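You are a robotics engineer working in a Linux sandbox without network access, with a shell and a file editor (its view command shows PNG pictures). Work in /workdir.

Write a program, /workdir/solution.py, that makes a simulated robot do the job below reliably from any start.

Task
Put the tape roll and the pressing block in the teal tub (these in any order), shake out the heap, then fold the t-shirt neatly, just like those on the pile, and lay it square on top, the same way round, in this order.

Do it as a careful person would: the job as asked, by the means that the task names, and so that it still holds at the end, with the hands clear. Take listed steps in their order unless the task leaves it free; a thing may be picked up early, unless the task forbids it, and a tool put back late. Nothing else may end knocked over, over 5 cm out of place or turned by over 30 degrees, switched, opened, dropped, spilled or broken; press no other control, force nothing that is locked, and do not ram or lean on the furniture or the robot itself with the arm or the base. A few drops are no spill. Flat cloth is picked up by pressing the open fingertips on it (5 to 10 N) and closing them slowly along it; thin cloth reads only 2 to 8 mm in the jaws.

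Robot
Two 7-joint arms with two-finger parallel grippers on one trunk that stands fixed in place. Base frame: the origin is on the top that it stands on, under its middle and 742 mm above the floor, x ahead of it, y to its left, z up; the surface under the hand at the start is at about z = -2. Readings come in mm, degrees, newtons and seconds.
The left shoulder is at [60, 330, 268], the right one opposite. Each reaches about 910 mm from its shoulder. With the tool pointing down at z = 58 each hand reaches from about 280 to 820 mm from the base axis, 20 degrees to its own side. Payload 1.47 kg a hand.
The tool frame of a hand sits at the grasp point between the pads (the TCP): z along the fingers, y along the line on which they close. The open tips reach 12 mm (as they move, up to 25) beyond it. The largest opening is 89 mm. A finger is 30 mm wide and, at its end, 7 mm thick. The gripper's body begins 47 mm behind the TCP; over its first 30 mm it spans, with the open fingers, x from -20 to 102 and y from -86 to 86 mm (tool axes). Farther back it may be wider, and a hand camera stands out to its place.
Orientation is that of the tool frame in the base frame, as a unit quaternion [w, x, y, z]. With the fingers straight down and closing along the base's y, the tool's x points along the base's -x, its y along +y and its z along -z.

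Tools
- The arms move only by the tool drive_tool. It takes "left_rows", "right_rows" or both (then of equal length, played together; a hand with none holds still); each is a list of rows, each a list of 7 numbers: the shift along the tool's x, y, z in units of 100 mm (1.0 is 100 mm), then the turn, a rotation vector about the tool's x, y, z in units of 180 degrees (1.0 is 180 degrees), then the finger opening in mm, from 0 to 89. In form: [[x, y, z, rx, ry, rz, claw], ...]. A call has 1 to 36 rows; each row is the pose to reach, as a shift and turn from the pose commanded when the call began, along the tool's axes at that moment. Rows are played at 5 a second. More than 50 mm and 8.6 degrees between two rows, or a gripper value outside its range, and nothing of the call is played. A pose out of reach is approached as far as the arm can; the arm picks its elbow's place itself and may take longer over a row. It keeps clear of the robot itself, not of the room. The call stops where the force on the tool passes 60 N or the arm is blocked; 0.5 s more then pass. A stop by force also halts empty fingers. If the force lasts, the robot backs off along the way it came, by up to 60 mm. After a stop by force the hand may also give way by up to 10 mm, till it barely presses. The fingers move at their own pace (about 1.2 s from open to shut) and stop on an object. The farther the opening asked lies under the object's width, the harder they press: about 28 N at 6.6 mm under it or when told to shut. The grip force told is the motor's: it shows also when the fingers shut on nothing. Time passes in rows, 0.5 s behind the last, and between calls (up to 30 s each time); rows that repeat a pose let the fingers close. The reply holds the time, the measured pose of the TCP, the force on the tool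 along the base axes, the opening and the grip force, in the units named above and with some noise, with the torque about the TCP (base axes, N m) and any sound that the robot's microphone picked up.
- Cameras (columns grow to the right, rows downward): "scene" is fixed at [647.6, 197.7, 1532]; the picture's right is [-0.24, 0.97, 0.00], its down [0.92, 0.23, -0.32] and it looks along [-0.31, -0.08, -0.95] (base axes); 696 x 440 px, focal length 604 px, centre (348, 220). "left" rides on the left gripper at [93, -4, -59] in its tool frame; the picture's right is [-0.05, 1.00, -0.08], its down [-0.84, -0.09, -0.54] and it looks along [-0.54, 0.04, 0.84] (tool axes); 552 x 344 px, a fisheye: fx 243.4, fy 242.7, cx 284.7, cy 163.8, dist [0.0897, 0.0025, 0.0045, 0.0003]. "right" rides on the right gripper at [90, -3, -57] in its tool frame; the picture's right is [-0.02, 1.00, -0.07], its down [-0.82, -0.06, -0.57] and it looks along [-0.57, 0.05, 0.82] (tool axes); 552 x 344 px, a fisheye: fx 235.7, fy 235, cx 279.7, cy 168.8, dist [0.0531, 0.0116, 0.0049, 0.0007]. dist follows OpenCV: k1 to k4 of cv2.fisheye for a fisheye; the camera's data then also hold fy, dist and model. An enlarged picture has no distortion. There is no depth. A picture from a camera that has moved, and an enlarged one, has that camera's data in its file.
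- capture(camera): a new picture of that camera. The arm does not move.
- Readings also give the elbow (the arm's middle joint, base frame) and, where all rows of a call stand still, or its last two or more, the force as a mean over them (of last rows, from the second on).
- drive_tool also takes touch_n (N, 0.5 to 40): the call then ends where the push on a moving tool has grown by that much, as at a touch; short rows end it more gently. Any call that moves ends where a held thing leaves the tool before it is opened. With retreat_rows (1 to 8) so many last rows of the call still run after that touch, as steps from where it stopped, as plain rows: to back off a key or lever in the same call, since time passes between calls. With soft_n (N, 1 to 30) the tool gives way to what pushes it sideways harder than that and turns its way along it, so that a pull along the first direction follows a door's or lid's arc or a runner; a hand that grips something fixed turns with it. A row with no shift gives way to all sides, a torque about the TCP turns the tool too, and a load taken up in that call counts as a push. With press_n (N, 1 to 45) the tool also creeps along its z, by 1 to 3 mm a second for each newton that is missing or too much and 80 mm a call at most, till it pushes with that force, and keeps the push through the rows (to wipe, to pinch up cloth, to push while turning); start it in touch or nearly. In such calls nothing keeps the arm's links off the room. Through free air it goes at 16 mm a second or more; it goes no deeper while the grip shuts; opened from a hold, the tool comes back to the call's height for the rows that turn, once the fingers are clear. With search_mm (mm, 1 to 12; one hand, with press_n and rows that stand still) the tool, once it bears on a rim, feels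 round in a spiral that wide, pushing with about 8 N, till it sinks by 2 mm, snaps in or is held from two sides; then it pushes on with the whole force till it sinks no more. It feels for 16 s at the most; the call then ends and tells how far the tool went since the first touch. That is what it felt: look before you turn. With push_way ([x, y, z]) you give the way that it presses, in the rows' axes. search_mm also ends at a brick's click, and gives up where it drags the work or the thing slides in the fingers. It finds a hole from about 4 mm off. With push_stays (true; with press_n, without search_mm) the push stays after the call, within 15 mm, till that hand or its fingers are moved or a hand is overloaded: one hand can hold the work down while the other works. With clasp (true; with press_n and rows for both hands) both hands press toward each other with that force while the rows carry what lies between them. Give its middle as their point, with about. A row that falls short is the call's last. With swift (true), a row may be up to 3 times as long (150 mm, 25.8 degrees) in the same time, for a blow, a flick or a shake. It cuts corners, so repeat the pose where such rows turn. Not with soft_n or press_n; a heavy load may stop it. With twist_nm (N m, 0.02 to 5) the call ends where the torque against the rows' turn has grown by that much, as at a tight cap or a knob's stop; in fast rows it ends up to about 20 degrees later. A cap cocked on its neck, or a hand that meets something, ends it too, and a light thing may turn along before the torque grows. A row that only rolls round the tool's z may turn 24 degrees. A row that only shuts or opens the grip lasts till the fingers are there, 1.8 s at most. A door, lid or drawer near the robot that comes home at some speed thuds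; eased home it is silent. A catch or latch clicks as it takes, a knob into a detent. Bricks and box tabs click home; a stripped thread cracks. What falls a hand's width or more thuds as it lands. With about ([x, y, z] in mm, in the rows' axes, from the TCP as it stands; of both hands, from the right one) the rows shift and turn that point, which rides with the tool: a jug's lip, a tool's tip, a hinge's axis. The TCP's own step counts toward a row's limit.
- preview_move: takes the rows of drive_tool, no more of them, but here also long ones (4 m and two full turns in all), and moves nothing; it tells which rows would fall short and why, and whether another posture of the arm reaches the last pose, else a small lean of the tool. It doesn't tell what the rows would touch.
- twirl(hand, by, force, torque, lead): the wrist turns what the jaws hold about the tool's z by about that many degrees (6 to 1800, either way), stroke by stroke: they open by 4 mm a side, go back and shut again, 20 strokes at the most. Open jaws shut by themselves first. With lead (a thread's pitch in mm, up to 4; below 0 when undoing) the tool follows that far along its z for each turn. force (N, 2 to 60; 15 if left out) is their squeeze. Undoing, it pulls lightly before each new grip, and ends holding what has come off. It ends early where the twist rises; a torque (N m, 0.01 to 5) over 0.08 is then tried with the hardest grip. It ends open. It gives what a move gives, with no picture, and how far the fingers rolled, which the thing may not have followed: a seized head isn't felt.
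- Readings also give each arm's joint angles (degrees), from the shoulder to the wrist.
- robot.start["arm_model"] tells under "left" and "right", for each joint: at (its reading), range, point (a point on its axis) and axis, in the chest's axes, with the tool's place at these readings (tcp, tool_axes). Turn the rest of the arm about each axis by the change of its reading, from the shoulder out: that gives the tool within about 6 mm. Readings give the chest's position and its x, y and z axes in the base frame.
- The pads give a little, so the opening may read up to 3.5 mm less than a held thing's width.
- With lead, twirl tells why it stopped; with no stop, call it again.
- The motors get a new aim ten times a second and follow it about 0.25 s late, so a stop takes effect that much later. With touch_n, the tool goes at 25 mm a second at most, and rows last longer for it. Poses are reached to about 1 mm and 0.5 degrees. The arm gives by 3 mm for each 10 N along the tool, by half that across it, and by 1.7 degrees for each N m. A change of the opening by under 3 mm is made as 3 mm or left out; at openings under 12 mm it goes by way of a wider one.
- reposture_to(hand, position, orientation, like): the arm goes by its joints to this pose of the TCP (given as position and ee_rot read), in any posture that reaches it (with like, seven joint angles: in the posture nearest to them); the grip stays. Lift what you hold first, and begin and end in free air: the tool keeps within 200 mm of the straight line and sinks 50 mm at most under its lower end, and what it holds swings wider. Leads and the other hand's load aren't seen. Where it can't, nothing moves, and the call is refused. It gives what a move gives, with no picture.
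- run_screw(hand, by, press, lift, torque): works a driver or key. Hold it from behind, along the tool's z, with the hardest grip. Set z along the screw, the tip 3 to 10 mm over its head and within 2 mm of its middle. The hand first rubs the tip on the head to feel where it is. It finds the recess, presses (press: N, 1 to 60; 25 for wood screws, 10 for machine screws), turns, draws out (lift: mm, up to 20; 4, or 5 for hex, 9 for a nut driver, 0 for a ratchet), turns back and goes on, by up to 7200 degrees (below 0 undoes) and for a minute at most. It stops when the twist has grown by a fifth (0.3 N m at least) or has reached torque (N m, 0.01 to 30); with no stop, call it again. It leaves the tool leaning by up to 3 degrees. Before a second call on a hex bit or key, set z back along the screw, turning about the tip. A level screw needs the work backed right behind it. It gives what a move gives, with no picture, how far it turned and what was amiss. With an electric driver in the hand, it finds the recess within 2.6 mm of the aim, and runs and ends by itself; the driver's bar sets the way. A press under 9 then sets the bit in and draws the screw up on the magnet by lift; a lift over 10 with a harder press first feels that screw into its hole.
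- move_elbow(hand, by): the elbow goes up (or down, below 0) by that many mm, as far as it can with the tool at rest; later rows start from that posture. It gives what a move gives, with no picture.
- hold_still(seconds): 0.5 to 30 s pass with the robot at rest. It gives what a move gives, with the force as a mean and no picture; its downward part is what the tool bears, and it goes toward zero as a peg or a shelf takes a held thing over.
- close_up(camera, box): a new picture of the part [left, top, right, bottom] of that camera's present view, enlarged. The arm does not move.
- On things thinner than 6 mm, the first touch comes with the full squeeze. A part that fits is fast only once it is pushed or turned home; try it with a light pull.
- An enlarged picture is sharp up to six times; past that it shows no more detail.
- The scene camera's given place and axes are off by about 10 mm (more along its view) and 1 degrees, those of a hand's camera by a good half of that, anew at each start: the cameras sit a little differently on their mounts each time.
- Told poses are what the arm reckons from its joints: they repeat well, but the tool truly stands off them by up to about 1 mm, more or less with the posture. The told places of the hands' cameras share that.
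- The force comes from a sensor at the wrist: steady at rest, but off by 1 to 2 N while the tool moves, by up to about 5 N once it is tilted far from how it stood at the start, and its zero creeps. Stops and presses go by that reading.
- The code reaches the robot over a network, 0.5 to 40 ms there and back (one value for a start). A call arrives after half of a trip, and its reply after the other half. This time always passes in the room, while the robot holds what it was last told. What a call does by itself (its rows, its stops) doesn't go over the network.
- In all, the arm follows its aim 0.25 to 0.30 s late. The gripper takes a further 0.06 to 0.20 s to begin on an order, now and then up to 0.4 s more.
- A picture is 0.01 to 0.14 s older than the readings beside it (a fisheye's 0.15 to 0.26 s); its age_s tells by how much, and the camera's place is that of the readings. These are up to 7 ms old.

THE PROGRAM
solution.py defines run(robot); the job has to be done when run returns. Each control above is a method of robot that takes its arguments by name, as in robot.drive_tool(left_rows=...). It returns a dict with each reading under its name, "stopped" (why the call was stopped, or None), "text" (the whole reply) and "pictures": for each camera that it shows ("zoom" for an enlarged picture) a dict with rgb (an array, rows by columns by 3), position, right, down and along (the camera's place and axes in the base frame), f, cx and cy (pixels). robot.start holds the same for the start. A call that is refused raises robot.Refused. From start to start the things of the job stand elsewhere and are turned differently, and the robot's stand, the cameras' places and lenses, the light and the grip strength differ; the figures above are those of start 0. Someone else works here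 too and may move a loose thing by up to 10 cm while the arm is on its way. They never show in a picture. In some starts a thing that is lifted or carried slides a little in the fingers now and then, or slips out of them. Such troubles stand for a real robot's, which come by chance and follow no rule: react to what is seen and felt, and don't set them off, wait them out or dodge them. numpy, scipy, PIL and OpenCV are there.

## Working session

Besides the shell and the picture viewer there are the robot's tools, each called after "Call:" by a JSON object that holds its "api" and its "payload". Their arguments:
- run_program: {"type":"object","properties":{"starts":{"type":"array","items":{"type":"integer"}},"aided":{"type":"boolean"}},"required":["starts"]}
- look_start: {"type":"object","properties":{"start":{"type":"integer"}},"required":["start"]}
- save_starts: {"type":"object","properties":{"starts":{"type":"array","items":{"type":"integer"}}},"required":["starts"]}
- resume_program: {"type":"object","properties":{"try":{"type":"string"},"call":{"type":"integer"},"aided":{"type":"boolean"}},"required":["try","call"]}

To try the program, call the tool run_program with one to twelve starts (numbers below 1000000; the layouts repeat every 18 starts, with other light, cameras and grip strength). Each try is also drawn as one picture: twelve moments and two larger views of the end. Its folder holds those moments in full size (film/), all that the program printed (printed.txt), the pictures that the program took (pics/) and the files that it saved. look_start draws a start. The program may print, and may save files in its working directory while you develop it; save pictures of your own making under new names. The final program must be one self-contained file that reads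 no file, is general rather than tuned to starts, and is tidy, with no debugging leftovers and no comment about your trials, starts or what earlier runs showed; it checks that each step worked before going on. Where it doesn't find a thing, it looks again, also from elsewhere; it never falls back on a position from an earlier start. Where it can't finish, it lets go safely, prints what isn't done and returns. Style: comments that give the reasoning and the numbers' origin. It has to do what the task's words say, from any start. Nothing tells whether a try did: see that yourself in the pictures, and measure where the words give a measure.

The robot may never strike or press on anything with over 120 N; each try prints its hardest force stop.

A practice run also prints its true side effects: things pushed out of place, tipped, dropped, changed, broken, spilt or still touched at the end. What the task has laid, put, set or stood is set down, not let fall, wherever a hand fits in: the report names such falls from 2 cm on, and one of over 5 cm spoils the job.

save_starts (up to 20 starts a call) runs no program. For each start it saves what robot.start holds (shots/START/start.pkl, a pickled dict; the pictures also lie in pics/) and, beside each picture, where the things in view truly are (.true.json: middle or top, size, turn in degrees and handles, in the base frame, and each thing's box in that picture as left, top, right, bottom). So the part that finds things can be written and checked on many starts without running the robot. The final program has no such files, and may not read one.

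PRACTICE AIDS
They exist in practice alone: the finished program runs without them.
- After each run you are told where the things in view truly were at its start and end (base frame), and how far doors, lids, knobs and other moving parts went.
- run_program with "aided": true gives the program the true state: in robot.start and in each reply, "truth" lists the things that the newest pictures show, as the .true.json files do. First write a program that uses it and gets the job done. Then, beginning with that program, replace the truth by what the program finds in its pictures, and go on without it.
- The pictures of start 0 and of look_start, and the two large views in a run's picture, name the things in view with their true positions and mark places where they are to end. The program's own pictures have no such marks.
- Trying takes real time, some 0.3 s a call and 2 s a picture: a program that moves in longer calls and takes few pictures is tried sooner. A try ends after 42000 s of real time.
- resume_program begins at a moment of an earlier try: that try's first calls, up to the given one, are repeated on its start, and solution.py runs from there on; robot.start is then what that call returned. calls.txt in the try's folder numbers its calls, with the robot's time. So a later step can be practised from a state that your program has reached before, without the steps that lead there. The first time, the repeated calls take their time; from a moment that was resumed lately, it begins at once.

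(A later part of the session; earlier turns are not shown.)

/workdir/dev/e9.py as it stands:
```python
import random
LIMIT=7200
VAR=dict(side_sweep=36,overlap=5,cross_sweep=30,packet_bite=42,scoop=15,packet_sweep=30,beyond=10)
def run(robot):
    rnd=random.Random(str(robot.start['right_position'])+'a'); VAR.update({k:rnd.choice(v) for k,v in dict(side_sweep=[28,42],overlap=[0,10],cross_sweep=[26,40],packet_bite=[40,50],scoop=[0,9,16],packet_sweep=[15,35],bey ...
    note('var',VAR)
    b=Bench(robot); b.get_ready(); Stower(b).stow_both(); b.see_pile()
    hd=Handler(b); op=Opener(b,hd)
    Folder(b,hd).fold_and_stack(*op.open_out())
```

```bash
cd /workdir/dev; ls; wc -l p*.py e9.py devlog.py off.py; ls ../runs | tail -15; ls ../runs/014_start23
```

```text
build.sh
col.py
devlog.py
e1.py
e2.py
e3.py
e4.py
e5.py
e6.py
e7.py
e8.py
e9.py
ed.py
edge.py
edges.json
geo.py
kin.py
lay.py
layouts.pkl
lib0.py
mk.sh
mock.py
off.py
old
p0_head.py
p1_motion.py
p2_view.py
p3_things.py
p4_bench.py
p5_tub.py
p6_cloth.py
p7_open.py
p8_fold.py
sw.py
t_cal.py
t_edge.py
t_mock.py
t_obj.py
t_place.py
   55 p0_head.py
  374 p1_motion.py
  142 p2_view.py
  196 p3_things.py
  140 p4_bench.py
  146 p5_tub.py
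  286 p6_cloth.py
  203 p7_open.py
  133 p8_fold.py
    9 e9.py
   42 devlog.py
   35 off.py
 1761 total
013_start30
013_start31
013_start32
014_start19
014_start21
014_start23
014_start25
014_start28
014_start29
014_start30
014_start32
014_start33
014_start34
014_start35
014_start38
calls.txt
film
film.png
log.pkl
log.txt
pics
printed.txt
solution.py
```

```bash
cd /workdir/dev; cat p8_fold.py e9.py devlog.py off.py
```

```text
# ---------------------------------------------------------------- folding and stacking

# A fold's path as (way across, height), in radii: flatter than a half circle, so it doesn't pull.
ARC = ((0.6, 0.45), (0.0, 0.8), (-0.6, 0.5), (-1.0, 0.0))
SHOULDER = Pleat(40, 8, 2.5)    # deep enough to catch the turned-in side too


class Folder:
    """Folds the sides onto the back and the collar onto the hem, and stacks the packet."""

    def __init__(self, bench, handler):
        self.bench, self.mover, self.handler = bench, bench.mover, handler

    def fold_side(self, cloth, frame, sign, line, height):
        """Turn over what lies beyond the line on one side, by the hem corner and the sleeve."""
        outward, own = sign * frame.axes[1], frame.to_own(cloth.points) * [1, sign]
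        corner = frame.to_base([22, np.median(cloth.extent(frame, 1, sign, [14, 22, 30]))])
        sleeve, choices = own[own[:, 0] > 240], []
        # If the tub or the pile is too near the cloth's edge, a pinch farther in does as well.
        for inward, low, hand in product(range(0, 90, 12), (0, 15), HANDS):
            reach = sleeve[:, 1].max() - 3 - inward
            middle = np.median(sleeve[np.abs(sleeve[:, 1] - reach + EDGE.bite / 2) < 5, 0])
            choices.append((inward + 4 * low, {hand: (corner - low * outward, outward),
                                               OTHER[hand]: (frame.to_base([middle, sign * reach]), outward)}))

        def route(held):
            waypoints = [{} for _ in ARC]
            for hand, (along, out) in zip(held, frame.to_own(list(held.values())) * [1, sign]):
                for waypoint, (across, up) in zip(waypoints, ARC):
                    waypoint[hand] = (frame.to_base([along, sign * (line + across * (out - line))]),
                                      height + up * (out - line), 0)
            return waypoints

        self.handler.carry(*self.handler.pinch(choices, EDGE, route), step=25)
        self.handler.release(-outward, VAR['side_sweep'])

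    def fold_sides(self, frame, width, wanted):
        """Returns the strip: its cloth, frame, length and width."""
        bench = self.bench
        self.fold_side(Cloth(bench, bench.overview()), frame, 1, wanted / 2, 13)
        cloth = Cloth(bench, bench.overview())
        frame, _ = cloth.squared(frame, cloth.side(frame, -1, 50, 200) + [width / 2, 0, 0])
        first = cloth.side(frame, 1, 30, 360)
        note('STAGE first', wanted / 2, first * [1, 400, 1])  #dev
        # Half of the first fold's error is made up, which keeps the collar near the middle too.
        error = first[0] + first[1] * LENGTH / 2 - wanted / 2
        self.fold_side(cloth, frame, -1, wanted / 2 - np.clip(error / 2, -4, 8), 17)
        cloth = Cloth(bench, bench.overview(), 8)
        left, right = (cloth.side(frame, sign, 30, 360) for sign in (1, -1))
        frame, length = cloth.squared(frame, (left + right) / 2)
        widths = (left - right)[0] + (left - right)[1] * np.array([0, length])
        note('STAGE strip', left * [1, 400, 1], right * [1, 400, 1], length, widths)  #dev
        return cloth, frame, length, widths.mean()

    def fold_across(self, cloth, frame, length, width):
        """Take the shoulders over to the hem; returns the packet's frame."""
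        apart = width / 2 - 17
        ends = cloth.extent(frame, 0, 1, [apart, -apart])
        spots = {h: (frame.to_base([end, SIDE[h] * apart]), frame.axes[0]) for h, end in zip(HANDS, ends)}
        line = (ends.mean() - VAR['overlap']) / 2
        # First the strip is drawn away from the robot, where two hands have room side by side.
        ahead = Frame(frame.to_base([np.clip(250 - frame.origin[0], 0, 140), 0]), frame.angle)

        def route(held):
            radii = {h: frame.to_own(xy)[0] - line for h, xy in held.items()}
            return [{h: (ahead.to_base([line + across * radii[h], SIDE[h] * apart]), 20 + up * radii[h], 0)
                     for h in HANDS} for across, up in ((0.98, 0.1), *ARC)]

        self.handler.carry(*self.handler.pinch([(0, spots)], SHOULDER, route), step=25)
        self.handler.release(-frame.axes[0], VAR['cross_sweep'])
        return ahead

    def see_packet(self, angle):
        """The packet, with its first axis from the collar to the fold, about at this angle."""
        cloth = Cloth(self.bench, self.bench.overview(), 15)
        box = box_round(cloth.points, 0)
        frame = Frame(box.origin, angle + wrap(box.angle - angle, 90))
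        left, right = (cloth.side(frame, sign, -70, 70) for sign in (1, -1))
        frame, length = cloth.squared(frame, (left + right) / 2)
        note('STAGE packet', frame.origin, frame.angle, left * [1, 200, 1], right * [1, 200, 1], length)  #dev
        return Box(frame.to_base([length / 2, 0]), frame.angle, (length, (left - right)[0]), 0)

    def swivel(self, packet, turn):
        """Turn the packet on the table, under one hand's spread fingertips."""
        bench, yaw = self.bench, -130 - turn / 2
        yaw += wrap(packet.angle - yaw, 90)
        self.mover.travel({"right": bench.over("right", packet.origin, 110, yaw, OPEN), **bench.aside("left")})
        self.mover.go({"right": bench.over("right", packet.origin, 8)})
        self.mover.go({"rows": 5}, {"right": to(yaw=yaw + turn)}, press_n=3)
        return self.see_packet(packet.angle + turn)

    def carrying(self, packet):
        """The pinch that lifts the packet by its open end and lays it on the pile, fold first."""
        pile, (length, width) = self.bench.pile, packet.size
        corners = [(packet.to_base([-length / 2, sign * (width / 2 - 22)]), -packet.axes[0]) for sign in (1, -1)]
        choices = [(0, dict(zip(HANDS, pair))) for pair in (corners, corners[::-1])
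                   if unit(pair[0][0] - pair[1][0])[1] > -0.65]

        def route(held):
            own = {h: packet.to_own(xy) for h, xy in held.items()}
            hanging = length / 2 - np.mean([along for along, _ in own.values()])
            lift = [{h: (packet.to_base(own[h] + [hanging * ahead, 0]), height, 0) for h in HANDS}
                    for ahead, height in ((0.25, 0.6 * hanging), (0.7, hanging + PILE_HEIGHT + 45))]
            return lift + [{h: (pile.to_base(own[h] + [(hanging + VAR['beyond']) * ahead, 0]),
                                PILE_HEIGHT + 14 + hanging * up, wrap(pile.angle - packet.angle)) for h in HANDS}
                           for ahead, up in ((1, 1.2), (1, 1), (0.62, 0.8), (0.3, 0.5), (0.1, 0.2), (0, 0))]

        return choices, Pleat(VAR['packet_bite'], 18, 4, VAR['scoop']), route, (0, 10, 20)

    def stack(self, angle):
        """Lay the packet on the pile; it is swivelled first if two arms side by side can't turn it enough."""
        bench, handler, pile = self.bench, self.handler, self.bench.see_pile()
        packet, best = self.see_packet(angle), (np.inf, 0)
        for turn in np.linspace(0, wrap(pile.angle - packet.angle), 6):
            trouble = 50 + abs(turn) / 5 if turn else 0
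            plan = trouble < best[0] and handler.plan(*self.carrying(Box(packet.origin, packet.angle + turn, packet.size, 0)))
            if plan:
                best = min(best, (plan[0] + trouble, turn))
        note('plan swivel', best[1])  #dev
        if best[1]:
            packet = self.swivel(packet, best[1])
        way = handler.pinch(*self.carrying(packet))
        handler.carry(*way[:3], step=25)
        bench.robot.capture(camera='scene'); bench.look('left'); bench.look('right')  #dev
        handler.carry(*way[3:], step=20)
        handler.release(-pile.axes[0], VAR['packet_sweep'])
        note('STAGE stacked')  #dev
        bench.look_at_pile()

    def fold_and_stack(self, frame, width):
        self.stack(self.fold_across(*self.fold_sides(frame, width, self.bench.pile.size[1] - 6)).angle)


import random
LIMIT=7200
VAR=dict(side_sweep=36,overlap=5,cross_sweep=30,packet_bite=42,scoop=15,packet_sweep=30,beyond=10)
def run(robot):
    rnd=random.Random(str(robot.start['right_position'])+'a'); VAR.update({k:rnd.choice(v) for k,v in dict(side_sweep=[28,42],overlap=[0,10],cross_sweep=[26,40],packet_bite=[40,50],scoop=[0,9,16],packet_sweep=[15,35],beyond=[0,20]).items()})
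    note('var',VAR)
    b=Bench(robot); b.get_ready(); Stower(b).stow_both(); b.see_pile()
    hd=Handler(b); op=Opener(b,hd)
    Folder(b,hd).fold_and_stack(*op.open_out())
# ---- development only: records calls and notes
import time as _time, pickle as _pickle, sys as _sys
class Rec:
    def __init__(s, robot):
        s._r=robot; s.start=robot.start; s.Refused=robot.Refused; s.t0=_time.time(); s.calls=[]; s.truth=robot.start.get('truth'); s.f=open('log.txt','w'); s.n=0; s.now=robot.start['time']; s.pics=[]
        s.things={t['name']:t for t in reversed(s.truth or [])}
        global REC; REC=s
    def __getattr__(s, name):
        def call(**kw):
            f=_sys._getframe(1); st=[]
            while f and len(st)<3:
                if f.f_code.co_name not in ('go','<dictcomp>','<listcomp>','<genexpr>'): st.append(f.f_code.co_name)
                f=f.f_back
            if _time.time()-s.t0>LIMIT: raise RuntimeError('dev time cap')
            r=getattr(s._r,name)(**kw); s.n+=1
            if r.get('truth'): s.truth=r['truth']; s.things.update({t['name']:t for t in reversed(s.truth)})
            for c,p in r.get('pictures',{}).items():
                s.pics.append(dict(n=s.n,cam=kw.get('camera'),where=st,things=dict(s.things),pic={**p,'rgb':cv2.imencode('.png',np.ascontiguousarray(p['rgb']))[1]}))
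            s.calls.append((name,st,kw,{k:v for k,v in r.items() if k!='pictures'}))
            if 'left_position' in r:
                s.now=r['time']; i=lambda v:','.join(str(int(round(x))) for x in v)
                ex=[l for l in r['text'].split('\n') if not l.startswith(('time','left','right','chest','stopped'))]
                t=s.things.get('orange t-shirt')
                s.f.write(f"  #{s.n} {r['time']:.1f}|{_time.time()-s.t0:.0f} {'<'.join(st[:2])} "+' '.join(f"{h[0]}[{i(r[h+'_position'])}]F{i(r[h+'_contact_force'])} w{r[h+'_gripper_width']}" for h in HANDS)+f" {(r.get('stopped') or '')[:110]} {ex or ''}"+(f" T {' '.join(i(c) for c in t.get('own_corners',[]))} n{i(t.get('neck',[]))} o{t.get('lies_open')} h{t['top_z']:.0f}" if t else '')+"\n"); s.f.flush()
            return r
        return call
    def done(s):
        _pickle.dump(dict(calls=s.calls,pics=s.pics,start=s.start),open('log.pkl','wb')); s.f.close()
REC=None
def note(*a):
    t=' '.join(str(np.round(x,1).tolist()) if isinstance(x,(np.ndarray,float,np.floating)) else str(x) for x in a)
    if REC: REC.f.write(f"* #{REC.n} {t}\n"); REC.f.flush()
    else: print(t)
def snap(name,im):
    if REC: cv2.imwrite(f"dbg_{REC.n:03d}_{name}.png",np.ascontiguousarray(im[...,::-1]) if im.ndim==3 else im)
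_run=run
def run(robot):
    r=Rec(robot)
    try: _run(r)
    except Exception:
        import traceback; note('CRASH',traceback.format_exc()); print(traceback.format_exc()[-90:])
    finally: r.done()
import pickle,glob,os,time,sys
from geo import tile
for _f in sorted(glob.glob('/workdir/dev/p[0-9]_*.py')): exec(compile(open(_f).read(),_f,'exec'))
def note(*a): pass
def snap(*a): pass
def load(run):
    D=pickle.load(open(glob.glob(f'/workdir/runs/{run}/log.pkl')[0],'rb'))
    for p in D['pics']: p['pic']['rgb']=cv2.imdecode(p['pic']['rgb'],1)
    return D
def top(v,z=0,x0=50,x1=650,y0=-500,y1=500,res=2.):
    X,Y=np.meshgrid(np.arange(x1,x0,-res),np.arange(y1,y0,-res),indexing='ij')
    return np.nan_to_num(v.sample(v.rgb,np.stack([X,Y,X*0+z],-1))).astype(np.uint8)
f=lambda v,d=0:str(np.round(v,d).tolist() if d else np.round(v).astype(int).tolist()).replace(' ','')
def fake_bench(D,k):
    L=pickle.load(open('/workdir/dev/layouts.pkl','rb')); k%=18
    b=Bench.__new__(Bench); b.mover=type('M',(),{})(); b.set_table(Frame(L[k][0],L[k][1])); T=L[k][2]; b.level=-3
    t=T['teal tub']; b.tub=Box(t['top'],wrap(t['yaw']+90,180),np.array(t['size'][::-1])+10,41)
    t=T['folded orange t-shirt']; c=np.array(t['corners']); b.pile=Box(t['centre'],{1:79,5:-73,10:-15}.get(k,heading(c[2]-c[3])-90),(222,192),46)
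    return b
def vw(b,p): return View(p['pic']).balance(at_height(grid(b.table,(-600,-10),(-450,450),8),b.level))
def draw(im,pts,col,x1=650,y1=500,res=2.,closed=False):
    P=np.stack([(y1-np.asarray(pts)[...,1])/res,(x1-np.asarray(pts)[...,0])/res],-1).round().astype(np.int32); cv2.polylines(im,[P],closed,col,1)
import re
def notes(run,key): return [l for l in open(f'/workdir/runs/{run}/log.txt') if l.startswith('*') and key in l]
def nums(l): return [float(x) for x in re.findall(r'-?\d+\.?\d*',l)]
def pic_at(D,n): return [p for p in D['pics'] if p['n']<=n][-1]
def label(im,t):
    im=np.ascontiguousarray(im); cv2.putText(im,str(t),(3,13),0,0.45,(255,255,0),1); return im
def both(D,n,z=0,x0=60,x1=620,y0=-270,y1=270,res=2.):
    P=[p for p in D['pics'] if p['n']<=n][-2:]; a,b=[top(View(p['pic']),z,x0,x1,y0,y1,res) for p in P]
    return np.where((a.sum(-1)>0)[...,None],a,b)
def mounts(run):
    v=np.array(nums(notes(run,'calib')[0])[-12:]).reshape(2,6)*[4,4,5,.01,.01,.01]; return dict(zip(HANDS,v))
def heat(h,lo,hi):
    im=cv2.applyColorMap(np.clip((np.nan_to_num(h)-lo)/(hi-lo)*255,0,255).astype(np.uint8),cv2.COLORMAP_JET)[...,::-1].copy(); im[np.isnan(h)]=0; return im
```

```bash
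cd /workdir/dev; cat p0_head.py p1_motion.py
```

```text
"""Clear the table into the tub, shake out the t-shirt, fold it and stack it."""
from itertools import product
from typing import NamedTuple

import cv2
import numpy as np
from scipy import ndimage
from scipy.optimize import least_squares, minimize
from scipy.spatial import cKDTree
from scipy.spatial.transform import Rotation

HANDS = ("left", "right")
SIDE = {"left": 1, "right": -1}
OTHER = {"left": "right", "right": "left"}


class Trouble(Exception):
    """A step did not work; the caller looks again or gives up."""


def unit(v):
    return np.asarray(v, float) / (np.linalg.norm(v) + 1e-9)


def heading(v):
    return float(np.degrees(np.arctan2(v[1], v[0])))


def towards(degrees):
    return np.array([np.cos(np.radians(degrees)), np.sin(np.radians(degrees))])


def wrap(degrees, period=360):
    return (degrees + period / 2) % period - period / 2


def at_height(xy, z):
    xy = np.asarray(xy, float)[..., :2]
    return np.concatenate([xy, np.full(xy.shape[:-1] + (1,), float(z))], -1)


class Frame:
    """A frame in the table's plane: its origin and the heading of its first axis."""

    def __init__(self, origin, angle):
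        self.origin, self.angle = np.array(origin[:2], float), float(angle)
        self.axes = np.array([towards(angle), towards(angle + 90)])

    def to_base(self, points):
        return self.origin + np.asarray(points, float) @ self.axes

    def to_own(self, points):
        return (np.asarray(points, float)[..., :2] - self.origin) @ self.axes.T


# ---------------------------------------------------------------- motion
#
# A hand's state is [x, y, z, yaw, lean_x, lean_y, opening].  At yaw 0 the jaws
# close along y and the camera is on the robot's side; the lean is the way that
# the fingers point off the vertical, in degrees.

FINGERS_DOWN = Rotation.from_matrix(np.diag([-1.0, 1.0, -1.0]))
ROW_MM, ROW_DEGREES, CALL_ROWS = 46.0, 7.6, 36    # a little under drive_tool's limits
OPEN = 89.0
TIP = 24.0              # nearly shut fingers end this far beyond the TCP
CLEAR = 75.0            # fingertips this high pass over the tub and the pile
PAUSE = {}              # a leg of one still row, as pictures are up to 0.26 s old
ELBOW_RADIUS = 95.0     # the elbow's housing round the joint's point, and some air
SIDE_WALL_Y = 640.0     # the table's left end, and the wall on it, is never nearer


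def tool_rotation(state):
    lean = Rotation.from_rotvec([state[5], -state[4], 0.0], degrees=True)
    return lean * Rotation.from_euler("z", state[3], degrees=True) * FINGERS_DOWN


def to(xy=None, z=None, yaw=None, lean=None, grip=None):
    """A goal for one hand; what is left out (NaN) stays as it is."""
    goal = np.full(7, np.nan)
    for part, value in ((slice(0, 2), xy), (2, z), (3, yaw), (slice(4, 6), lean), (6, grip)):
        if value is not None:
            goal[part] = value
    return goal


def ways(goals):
    """The orders in which hands can go to their goals, each as a list of legs."""
    in_turn = [{h: goal} for h, goal in goals.items()]
    return [[goals], in_turn, in_turn[::-1]] if len(goals) > 1 else [[goals]]


def hand_spheres(tcp, tool, opening):
    """Centres and radii that cover a hand's fingers, knuckles, body and camera."""
    finger, knuckle = opening / 2 + 3, opening / 4 + 34
    spheres = np.array([[0, finger, 0, 18], [0, -finger, 0, 18], [0, knuckle, -60, 30],
                        [0, -knuckle, -60, 30], [0, 0, -115, 50], [0, 0, -180, 48],
                        [95, 0, -62, 26], [65, 0, -115, 24]], float)
    return tcp + spheres[:, :3] @ tool.T, spheres[:, 3]


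class Arm:
    """One arm's kinematics, to foresee where a path takes the elbow."""

    def __init__(self, model, chest):
        self.zero = np.radians(model["at"])
        self.limits = np.radians(model["range"]) + np.radians([2.0, -2.0])
        self.points = np.array(model["point"]) + chest
        self.axes = np.array([unit(a) for a in model["axis"]])
        self.tcp = np.array(model["tcp"]) + chest
        self.tool = Rotation.from_matrix(np.array(model["tool_axes"]).T).as_matrix()

    def forward(self, joints):
        """TCP, tool axes, and each joint's point and axis."""
        turns = Rotation.from_rotvec(self.axes * (joints - self.zero)[:, None]).as_matrix()
        turn, shift, points, axes = np.eye(3), np.zeros(3), [], []
        for point, axis, own_turn in zip(self.points, self.axes, turns):
            points.append(turn @ point + shift)
            axes.append(turn @ axis)
            turn = turn @ own_turn
            shift = points[-1] - turn @ point
        return turn @ self.tcp + shift, turn @ self.tool, np.array(points), np.array(axes)

    def follow(self, joints, state, rounds=6):
        """The joints after a step to state by the least joint motion, as the robot does it."""
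        goal = tool_rotation(state).as_matrix()
        for _ in range(rounds):
            tcp, tool, points, axes = self.forward(joints)
            jacobian = np.vstack([np.cross(axes, tcp - points).T / 1000, axes.T])
            error = np.r_[(state[:3] - tcp) / 1000, Rotation.from_matrix(goal @ tool.T).as_rotvec()]
            if np.abs(error).max() < 5e-4:
                break
            step = jacobian.T @ np.linalg.solve(jacobian @ jacobian.T + 1e-5 * np.eye(6), error)
            joints = np.clip(joints + step, *self.limits.T)
        return joints

    def posture(self, state):
        """The joints for a state, with the elbow about upright and the wrist free to roll inward."""
        joints = np.radians([55, -10, 0, 115, 0, 75, -125])     # so, over the table's middle at yaw 0
        start = np.r_[self.forward(joints)[0], np.zeros(4)]
        for share in np.linspace(0, 1, 6):
            aim = start + (state - start) * share
            aim[3] = heading(aim[:2] - self.points[0][:2]) - heading(start[:2] - self.points[0][:2])
            joints = self.follow(joints, aim)
        _, tool, _, axes = self.forward(joints)
        joints[6] -= np.radians(state[3] - aim[3]) * np.sign(axes[6] @ tool[:, 2])
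        return joints

    def lean(self, tips, room):
        """The least lean, along the line from the shoulder, that leaves the arm at ease.

        At ease, it is neither folded up nor stretched out, and the elbow goes
        back by room at the most.  The lengths are those of the arm's model.
        """
        upper, fore, hand, offset = 298.0, 351.0, 247.0 + TIP, 76.0
        out, leans = tips - self.points[0], np.radians(np.arange(-35, 46, 0.5))
        ahead = np.linalg.norm(out[:2]) - hand * np.sin(leans) - offset * np.cos(leans)
        above = out[2] + hand * np.cos(leans) - offset * np.sin(leans)
        span = np.hypot(ahead, above)
        bend = np.arccos(np.clip((upper ** 2 + span ** 2 - fore ** 2) / (2 * upper * span), -1, 1))
        back = -upper * np.cos(np.arctan2(above, ahead) + bend)
        strain = np.maximum([170 - span, span - 620, 110 - ahead, back - 160,
                             back * max(unit(out[:2])[0], 0.85) - room], 0).sum(0)
        return unit(out[:2]) * np.degrees(leans[np.argmin(strain + np.abs(leans))])

    def spheres(self, joints, opening):
        """Centres and radii that cover the hand, then the arm down to its base."""
        tcp, tool, points, _ = self.forward(joints)
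        hand, radii = hand_spheres(tcp, tool, opening)
        shoulder, elbow, wrist = points[0], points[3], points[5]
        arm = [points[6], wrist, (2 * wrist + elbow) / 3, (wrist + 2 * elbow) / 3, elbow,
               (elbow + shoulder) / 2, shoulder, shoulder - [0, 0, 100], shoulder - [0, 0, 200]]
        return np.vstack([hand, arm]), np.r_[radii, 55, 80, 70, 70, 80, 70, 85, 85, 85]


class Mover:
    """Drives both hands along straight legs given in the base frame."""

    def __init__(self, robot):
        self.robot, self.reading = robot, robot.start
        self.back_wall = None
        self.obstacles = {}     # name: (footprint, z of its top)
        chest = np.array(robot.start["chest position"])
        self.arms = {h: Arm(robot.start["arm_model"][h], chest) for h in HANDS}
        self.state = {h: np.r_[np.zeros(6), min(self.width(h), OPEN)] for h in HANDS}
        for hand in HANDS:
            self.settle(hand, self.state[hand])

    def width(self, hand):
        return self.reading[hand + "_gripper_width"]

    def force(self, hand):
        return np.array(self.reading[hand + "_contact_force"])

    def place(self, hand):
        return np.array(self.reading[hand + "_position"], float)

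    def turn(self, hand):
        return Rotation.from_quat(np.roll(self.reading[hand + "_ee_rot"], -1))

    def joints(self, hand):
        return np.radians(self.reading[hand + "_joint angles"])

    def tips(self, hand):
        """Where the fingertips have been told to be."""
        return self.state[hand][:3] + tool_rotation(self.state[hand]).apply([0, 0, TIP])

    def lean_at(self, hand, tips):
        arm = self.arms[hand]
        return arm.lean(tips, self.back_wall.to_own(arm.points[0])[0] - ELBOW_RADIUS - 30)

    def tips_to(self, hand, xy, z, yaw=None, grip=None, tilt=0.0):
        """The goal that brings the fingertips there, leaning by what the arm needs, plus tilt."""
        lean = self.lean_at(hand, at_height(xy, z)) + tilt
        tcp = at_height(xy, z) - tool_rotation(np.r_[np.zeros(4), lean]).apply([0, 0, TIP])
        return to(tcp[:2], tcp[2], yaw, lean, grip)

    def nearest_yaw(self, hand, xy, yaw):
        """The yaw, kept within the last joint's range: the camera can't pass the shoulder's side."""
        middle = heading(xy[:2] - self.arms[hand].points[0][:2]) + SIDE[hand] * 180
        return float(np.clip(yaw, middle - 165, middle + 165))

    def home(self, hand, yaw):
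        """A state high up on the hand's own side, where it can turn freely."""
        xy = np.array([self.back_wall.origin[0] + 630, SIDE[hand] * 190])
        return self.tips_to(hand, xy, 230, self.nearest_yaw(hand, xy, yaw), self.state[hand][6])

    def reach(self, goals):
        """Take the hands to their goals: together, in turn, or after a step aside."""
        objections = []
        for ahead, outward, up in ((0, 0, 0), (0, 70, 0), (70, 0, 0), (0, 40, 70), (0, 140, 30), (-70, 0, 0)):
            detour = {h: self.tips_to(h, self.tips(h) + [ahead, SIDE[h] * outward, 0], max(self.tips(h)[2] + up, CLEAR))
                      for h in goals if ahead or outward or self.tips(h)[2] < CLEAR - 15}
            for way in ways(goals):
                legs = [part for leg in way for part in ({h: detour[h] for h in leg if h in detour}, leg) if part]
                objections.append(self.objection(legs))
                if not objections[-1]:
                    self.go(*legs, PAUSE)
                    return
        raise Trouble(objections[0])

    def go_home(self, hands):
        self.reach({h: self.home(h, self.state[h][3]) for h in hands})

    def travel(self, goals):
        """Take empty hands anywhere; wide turns are made at home, by the joints."""
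        if all(abs(goals[h][3] - self.state[h][3]) < 100 and self.tips(h)[2] > CLEAR - 15 for h in goals) \
                and not self.objection([goals]):
            self.go(goals, PAUSE)
            return
        self.go_home(goals)
        for hand in goals:
            self.take_posture(hand, self.home(hand, goals[hand][3]))
        self.reach(goals)

    def settle(self, hand, wanted):
        """Note the commanded state: the wanted one if it was reached, else the measured one."""
        state = wanted.copy()
        if np.linalg.norm(self.place(hand) - wanted[:3]) > 2.5:
            state[:3] = self.place(hand)
        turn = self.turn(hand)
        if np.degrees((turn * tool_rotation(wanted).inv()).magnitude()) > 1.0:
            fingers = turn.apply([0, 0, 1.0])
            state[4:6] = unit(fingers[:2]) * np.degrees(np.arccos(np.clip(-fingers[2], -1, 1)))
            state[3] -= (tool_rotation(state).inv() * turn).as_rotvec(degrees=True)[2]
        self.state[hand] = state

    def lay_out(self, now, legs, stride=1):
        """Cut legs into rows.

        A leg maps hands to goals, and may give "step" (mm a row), "rows" (their
        least number) and "ease" (the opening changes along the leg, not at once).
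        """
        rows = []
        for leg in legs:
            end = {h: np.where(np.isnan(leg[h]), now[h], leg[h]) if h in leg else now[h]
                   for h in HANDS}
            count, too_long = leg.get("rows", 1), 2.0
            while too_long > 1:
                lines = {h: self.line(h, now[h], end[h], count) for h in HANDS}
                steps = np.diff(list(lines.values()), axis=1)
                too_long = max(
                    np.linalg.norm(steps[..., :3], axis=2).max() / leg.get("step", ROW_MM * stride),
                    np.linalg.norm(steps[..., 3:6], axis=2).max() / (ROW_DEGREES * stride))
                count = max(count + 1, int(count * too_long))
            if not leg.get("ease"):
                for hand in HANDS:
                    lines[hand][:, 6] = end[hand][6]
            rows += [dict(zip(HANDS, row)) for row in zip(lines["left"][1:], lines["right"][1:])]
            now = end
        return rows

    def line(self, hand, start, end, count):
        """States along a straight line; on a long one the hand leans as each place needs."""
        line = np.linspace(start, end, count + 1)
        if np.linalg.norm(end[:3] - start[:3]) > 110:
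            needed = np.array([self.lean_at(hand, state[:3] - [0, 0, TIP]) for state in line])
            line[:, 4:6] += needed - np.linspace(needed[0], needed[-1], count + 1)
        return line

    def objection(self, legs, start=(), drifting=False, margin=0.0):
        """Why these legs can't be driven safely, or None; start has hands that begin elsewhere.

        Unless they are left drifting, the elbows are taken to stand upright as each leg begins.
        """
        now = {**self.state, **dict(start)}
        joints = {h: self.arms[h].posture(start[h]) if h in start else self.joints(h) for h in HANDS}
        before = self.clearances(joints, now)
        for leg in legs:
            moving = [h for h in HANDS if h in leg]
            if not drifting:
                joints.update({h: self.arms[h].posture(now[h]) for h in moving})
            for now in self.lay_out(now, [leg]):
                for hand in moving:
                    joints[hand] = self.arms[hand].follow(joints[hand], now[hand])
                    tcp, tool, _, _ = self.arms[hand].forward(joints[hand])
                    askew = np.abs(tool - tool_rotation(now[hand]).as_matrix()).max()
                    if np.linalg.norm(tcp - now[hand][:3]) > 4 or askew > 0.02:
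                        return f"the {hand} arm can't reach {now[hand][:4].round()}"
                for what, air in self.clearances(joints, now).items():
                    if air < min(margin, before[what] - 3):    # leaving a tight place is fine
                        return f"{what} too close at {[now[h][:4].round() for h in HANDS]}"
        return None

    def glance(self, legs):
        """A quick objection to these legs, from their ends alone."""
        now = self.state
        for leg in legs:
            now = {h: np.where(np.isnan(leg[h]), now[h], leg[h]) if h in leg else now[h] for h in HANDS}
            if any(abs(self.nearest_yaw(h, now[h], now[h][3]) - now[h][3]) > 1 for h in HANDS if h in leg):
                return "a wrist can't turn that far"
            (left, radii), (right, _) = (hand_spheres(now[h][:3], tool_rotation(now[h]).as_matrix(), now[h][6])
                                         for h in HANDS)
            for what, air in self.air_round(left, right, radii).items():
                if air < 2:
                    return f"{what} too close at {[now[h][:4].round() for h in HANDS]}"
        return None

    def air_round(self, left, right, radii):
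        """The room that both arms' spheres leave to each other and to all else."""
        gaps = np.linalg.norm(left[:, None] - right, axis=2) - radii[:, None] - radii
        both, radii = np.vstack([left, right]), np.tile(radii, 2)
        # The post between the shoulders: a round foot, a plate on that and a thin pole.
        off_axis = np.hypot(both[:, 0], both[:, 1])
        things = {"post's foot": (off_axis - 56, 65), "post": (off_axis - 15, np.inf),
                  "post's plate": (np.linalg.norm(np.maximum(np.abs(both[:, :2]) - [74, 29], 0), axis=1), 115),
                  **{name: (box.distance(both), top) for name, (box, top) in self.obstacles.items()}}
        air = {"arms": gaps.min()}
        for name, (outside, top) in things.items():
            air[name] = (np.hypot(np.maximum(outside, 0), np.maximum(both[:, 2] - top, 0)) - radii).min()
        return air

    def clearances(self, joints, row):
        (left, radii), (right, _) = (self.arms[h].spheres(joints[h], row[h][6]) for h in HANDS)
        own = min((np.linalg.norm(arm[:8, None] - arm[-3:], axis=2) - radii[:8, None] - 68).min()
                  for arm in (left, right))
        return {**self.air_round(left, right, radii), "own base": own,
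                "back wall": self.back_wall.to_own([left, right])[..., 0].min() - ELBOW_RADIUS,
                "side wall": SIDE_WALL_Y - self.back_wall.to_own(left)[:, 1].max() - ELBOW_RADIUS}

    def go(self, *legs, **options):
        """Drive the legs.  Returns whether a touch that was asked for ended them."""
        if not self.objection(legs, drifting=True):
            return self.drive(legs, **options)
        objection = self.objection(legs)
        if objection:
            raise Trouble(objection)
        for leg in legs:
            if self.objection([leg], drifting=True):
                for hand in set(leg) & set(HANDS):
                    self.raise_elbow(hand)
            if self.drive([leg], **options):
                return True
        return False

    def raise_elbow(self, hand):
        arm = self.arms[hand]
        upright, now = (arm.forward(joints)[2][3] for joints in (arm.posture(self.state[hand]), self.joints(hand)))
        if np.linalg.norm(upright - now) > 15:
            try:
                self.reading = self.robot.move_elbow(hand=hand, by=max(upright[2] - now[2], 10.0))
                note('plan elbow', hand, now, upright, self.reading.get(hand + '_elbow'))  #dev
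            except self.robot.Refused as refusal:
                raise Trouble(f"the elbow can't be raised: {refusal}")

    def drive(self, legs, **options):
        hands = [h for h in HANDS if any(h in leg for leg in legs)] or HANDS
        rows = self.lay_out(self.state, legs, 3 if options.get("swift") else 1)
        for first in range(0, len(rows), CALL_ROWS):
            part = rows[first:first + CALL_ROWS]
            try:
                self.reading = self.robot.drive_tool(
                    **{h + "_rows": [self.tool_row(h, row[h]) for row in part] for h in hands},
                    **options)
            except self.robot.Refused as refusal:
                raise Trouble(f"move refused: {refusal}")
            for hand in hands:
                self.settle(hand, part[-1][hand])
            stopped = self.reading["stopped"]
            if stopped and "touch_n" in options and "as was asked" in stopped:
                return True
            if stopped:
                raise Trouble(stopped)
            short = max(np.linalg.norm(self.place(h) - part[-1][h][:3]) for h in hands)
            if short > 20 and "press_n" not in options:
                raise Trouble(f"a move fell short by {short:.0f} mm")
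        return False

    def tool_row(self, hand, state):
        back = tool_rotation(self.state[hand]).inv()
        shift = back.apply(state[:3] - self.state[hand][:3]) / 100
        turn = (back * tool_rotation(state)).as_rotvec() / np.pi
        return [float(v) for v in (*shift, *turn, np.clip(state[6], 0, OPEN))]

    def take_posture(self, hand, state):
        """Go to state by the joints.  Along rows the elbow drifts, and would end up in a wall."""
        joints = self.arms[hand].posture(state)
        try:
            self.reading = self.robot.reposture_to(
                hand=hand, position=state[:3].tolist(), like=np.degrees(joints).tolist(),
                orientation=np.roll(tool_rotation(state).as_quat(), 1).tolist())
        except self.robot.Refused:
            note('posture refused')  #dev
            self.go({hand: state})
            return
        self.settle(hand, np.r_[state[:6], self.state[hand][6]])
        if self.reading["stopped"]:
            raise Trouble(self.reading["stopped"])
```

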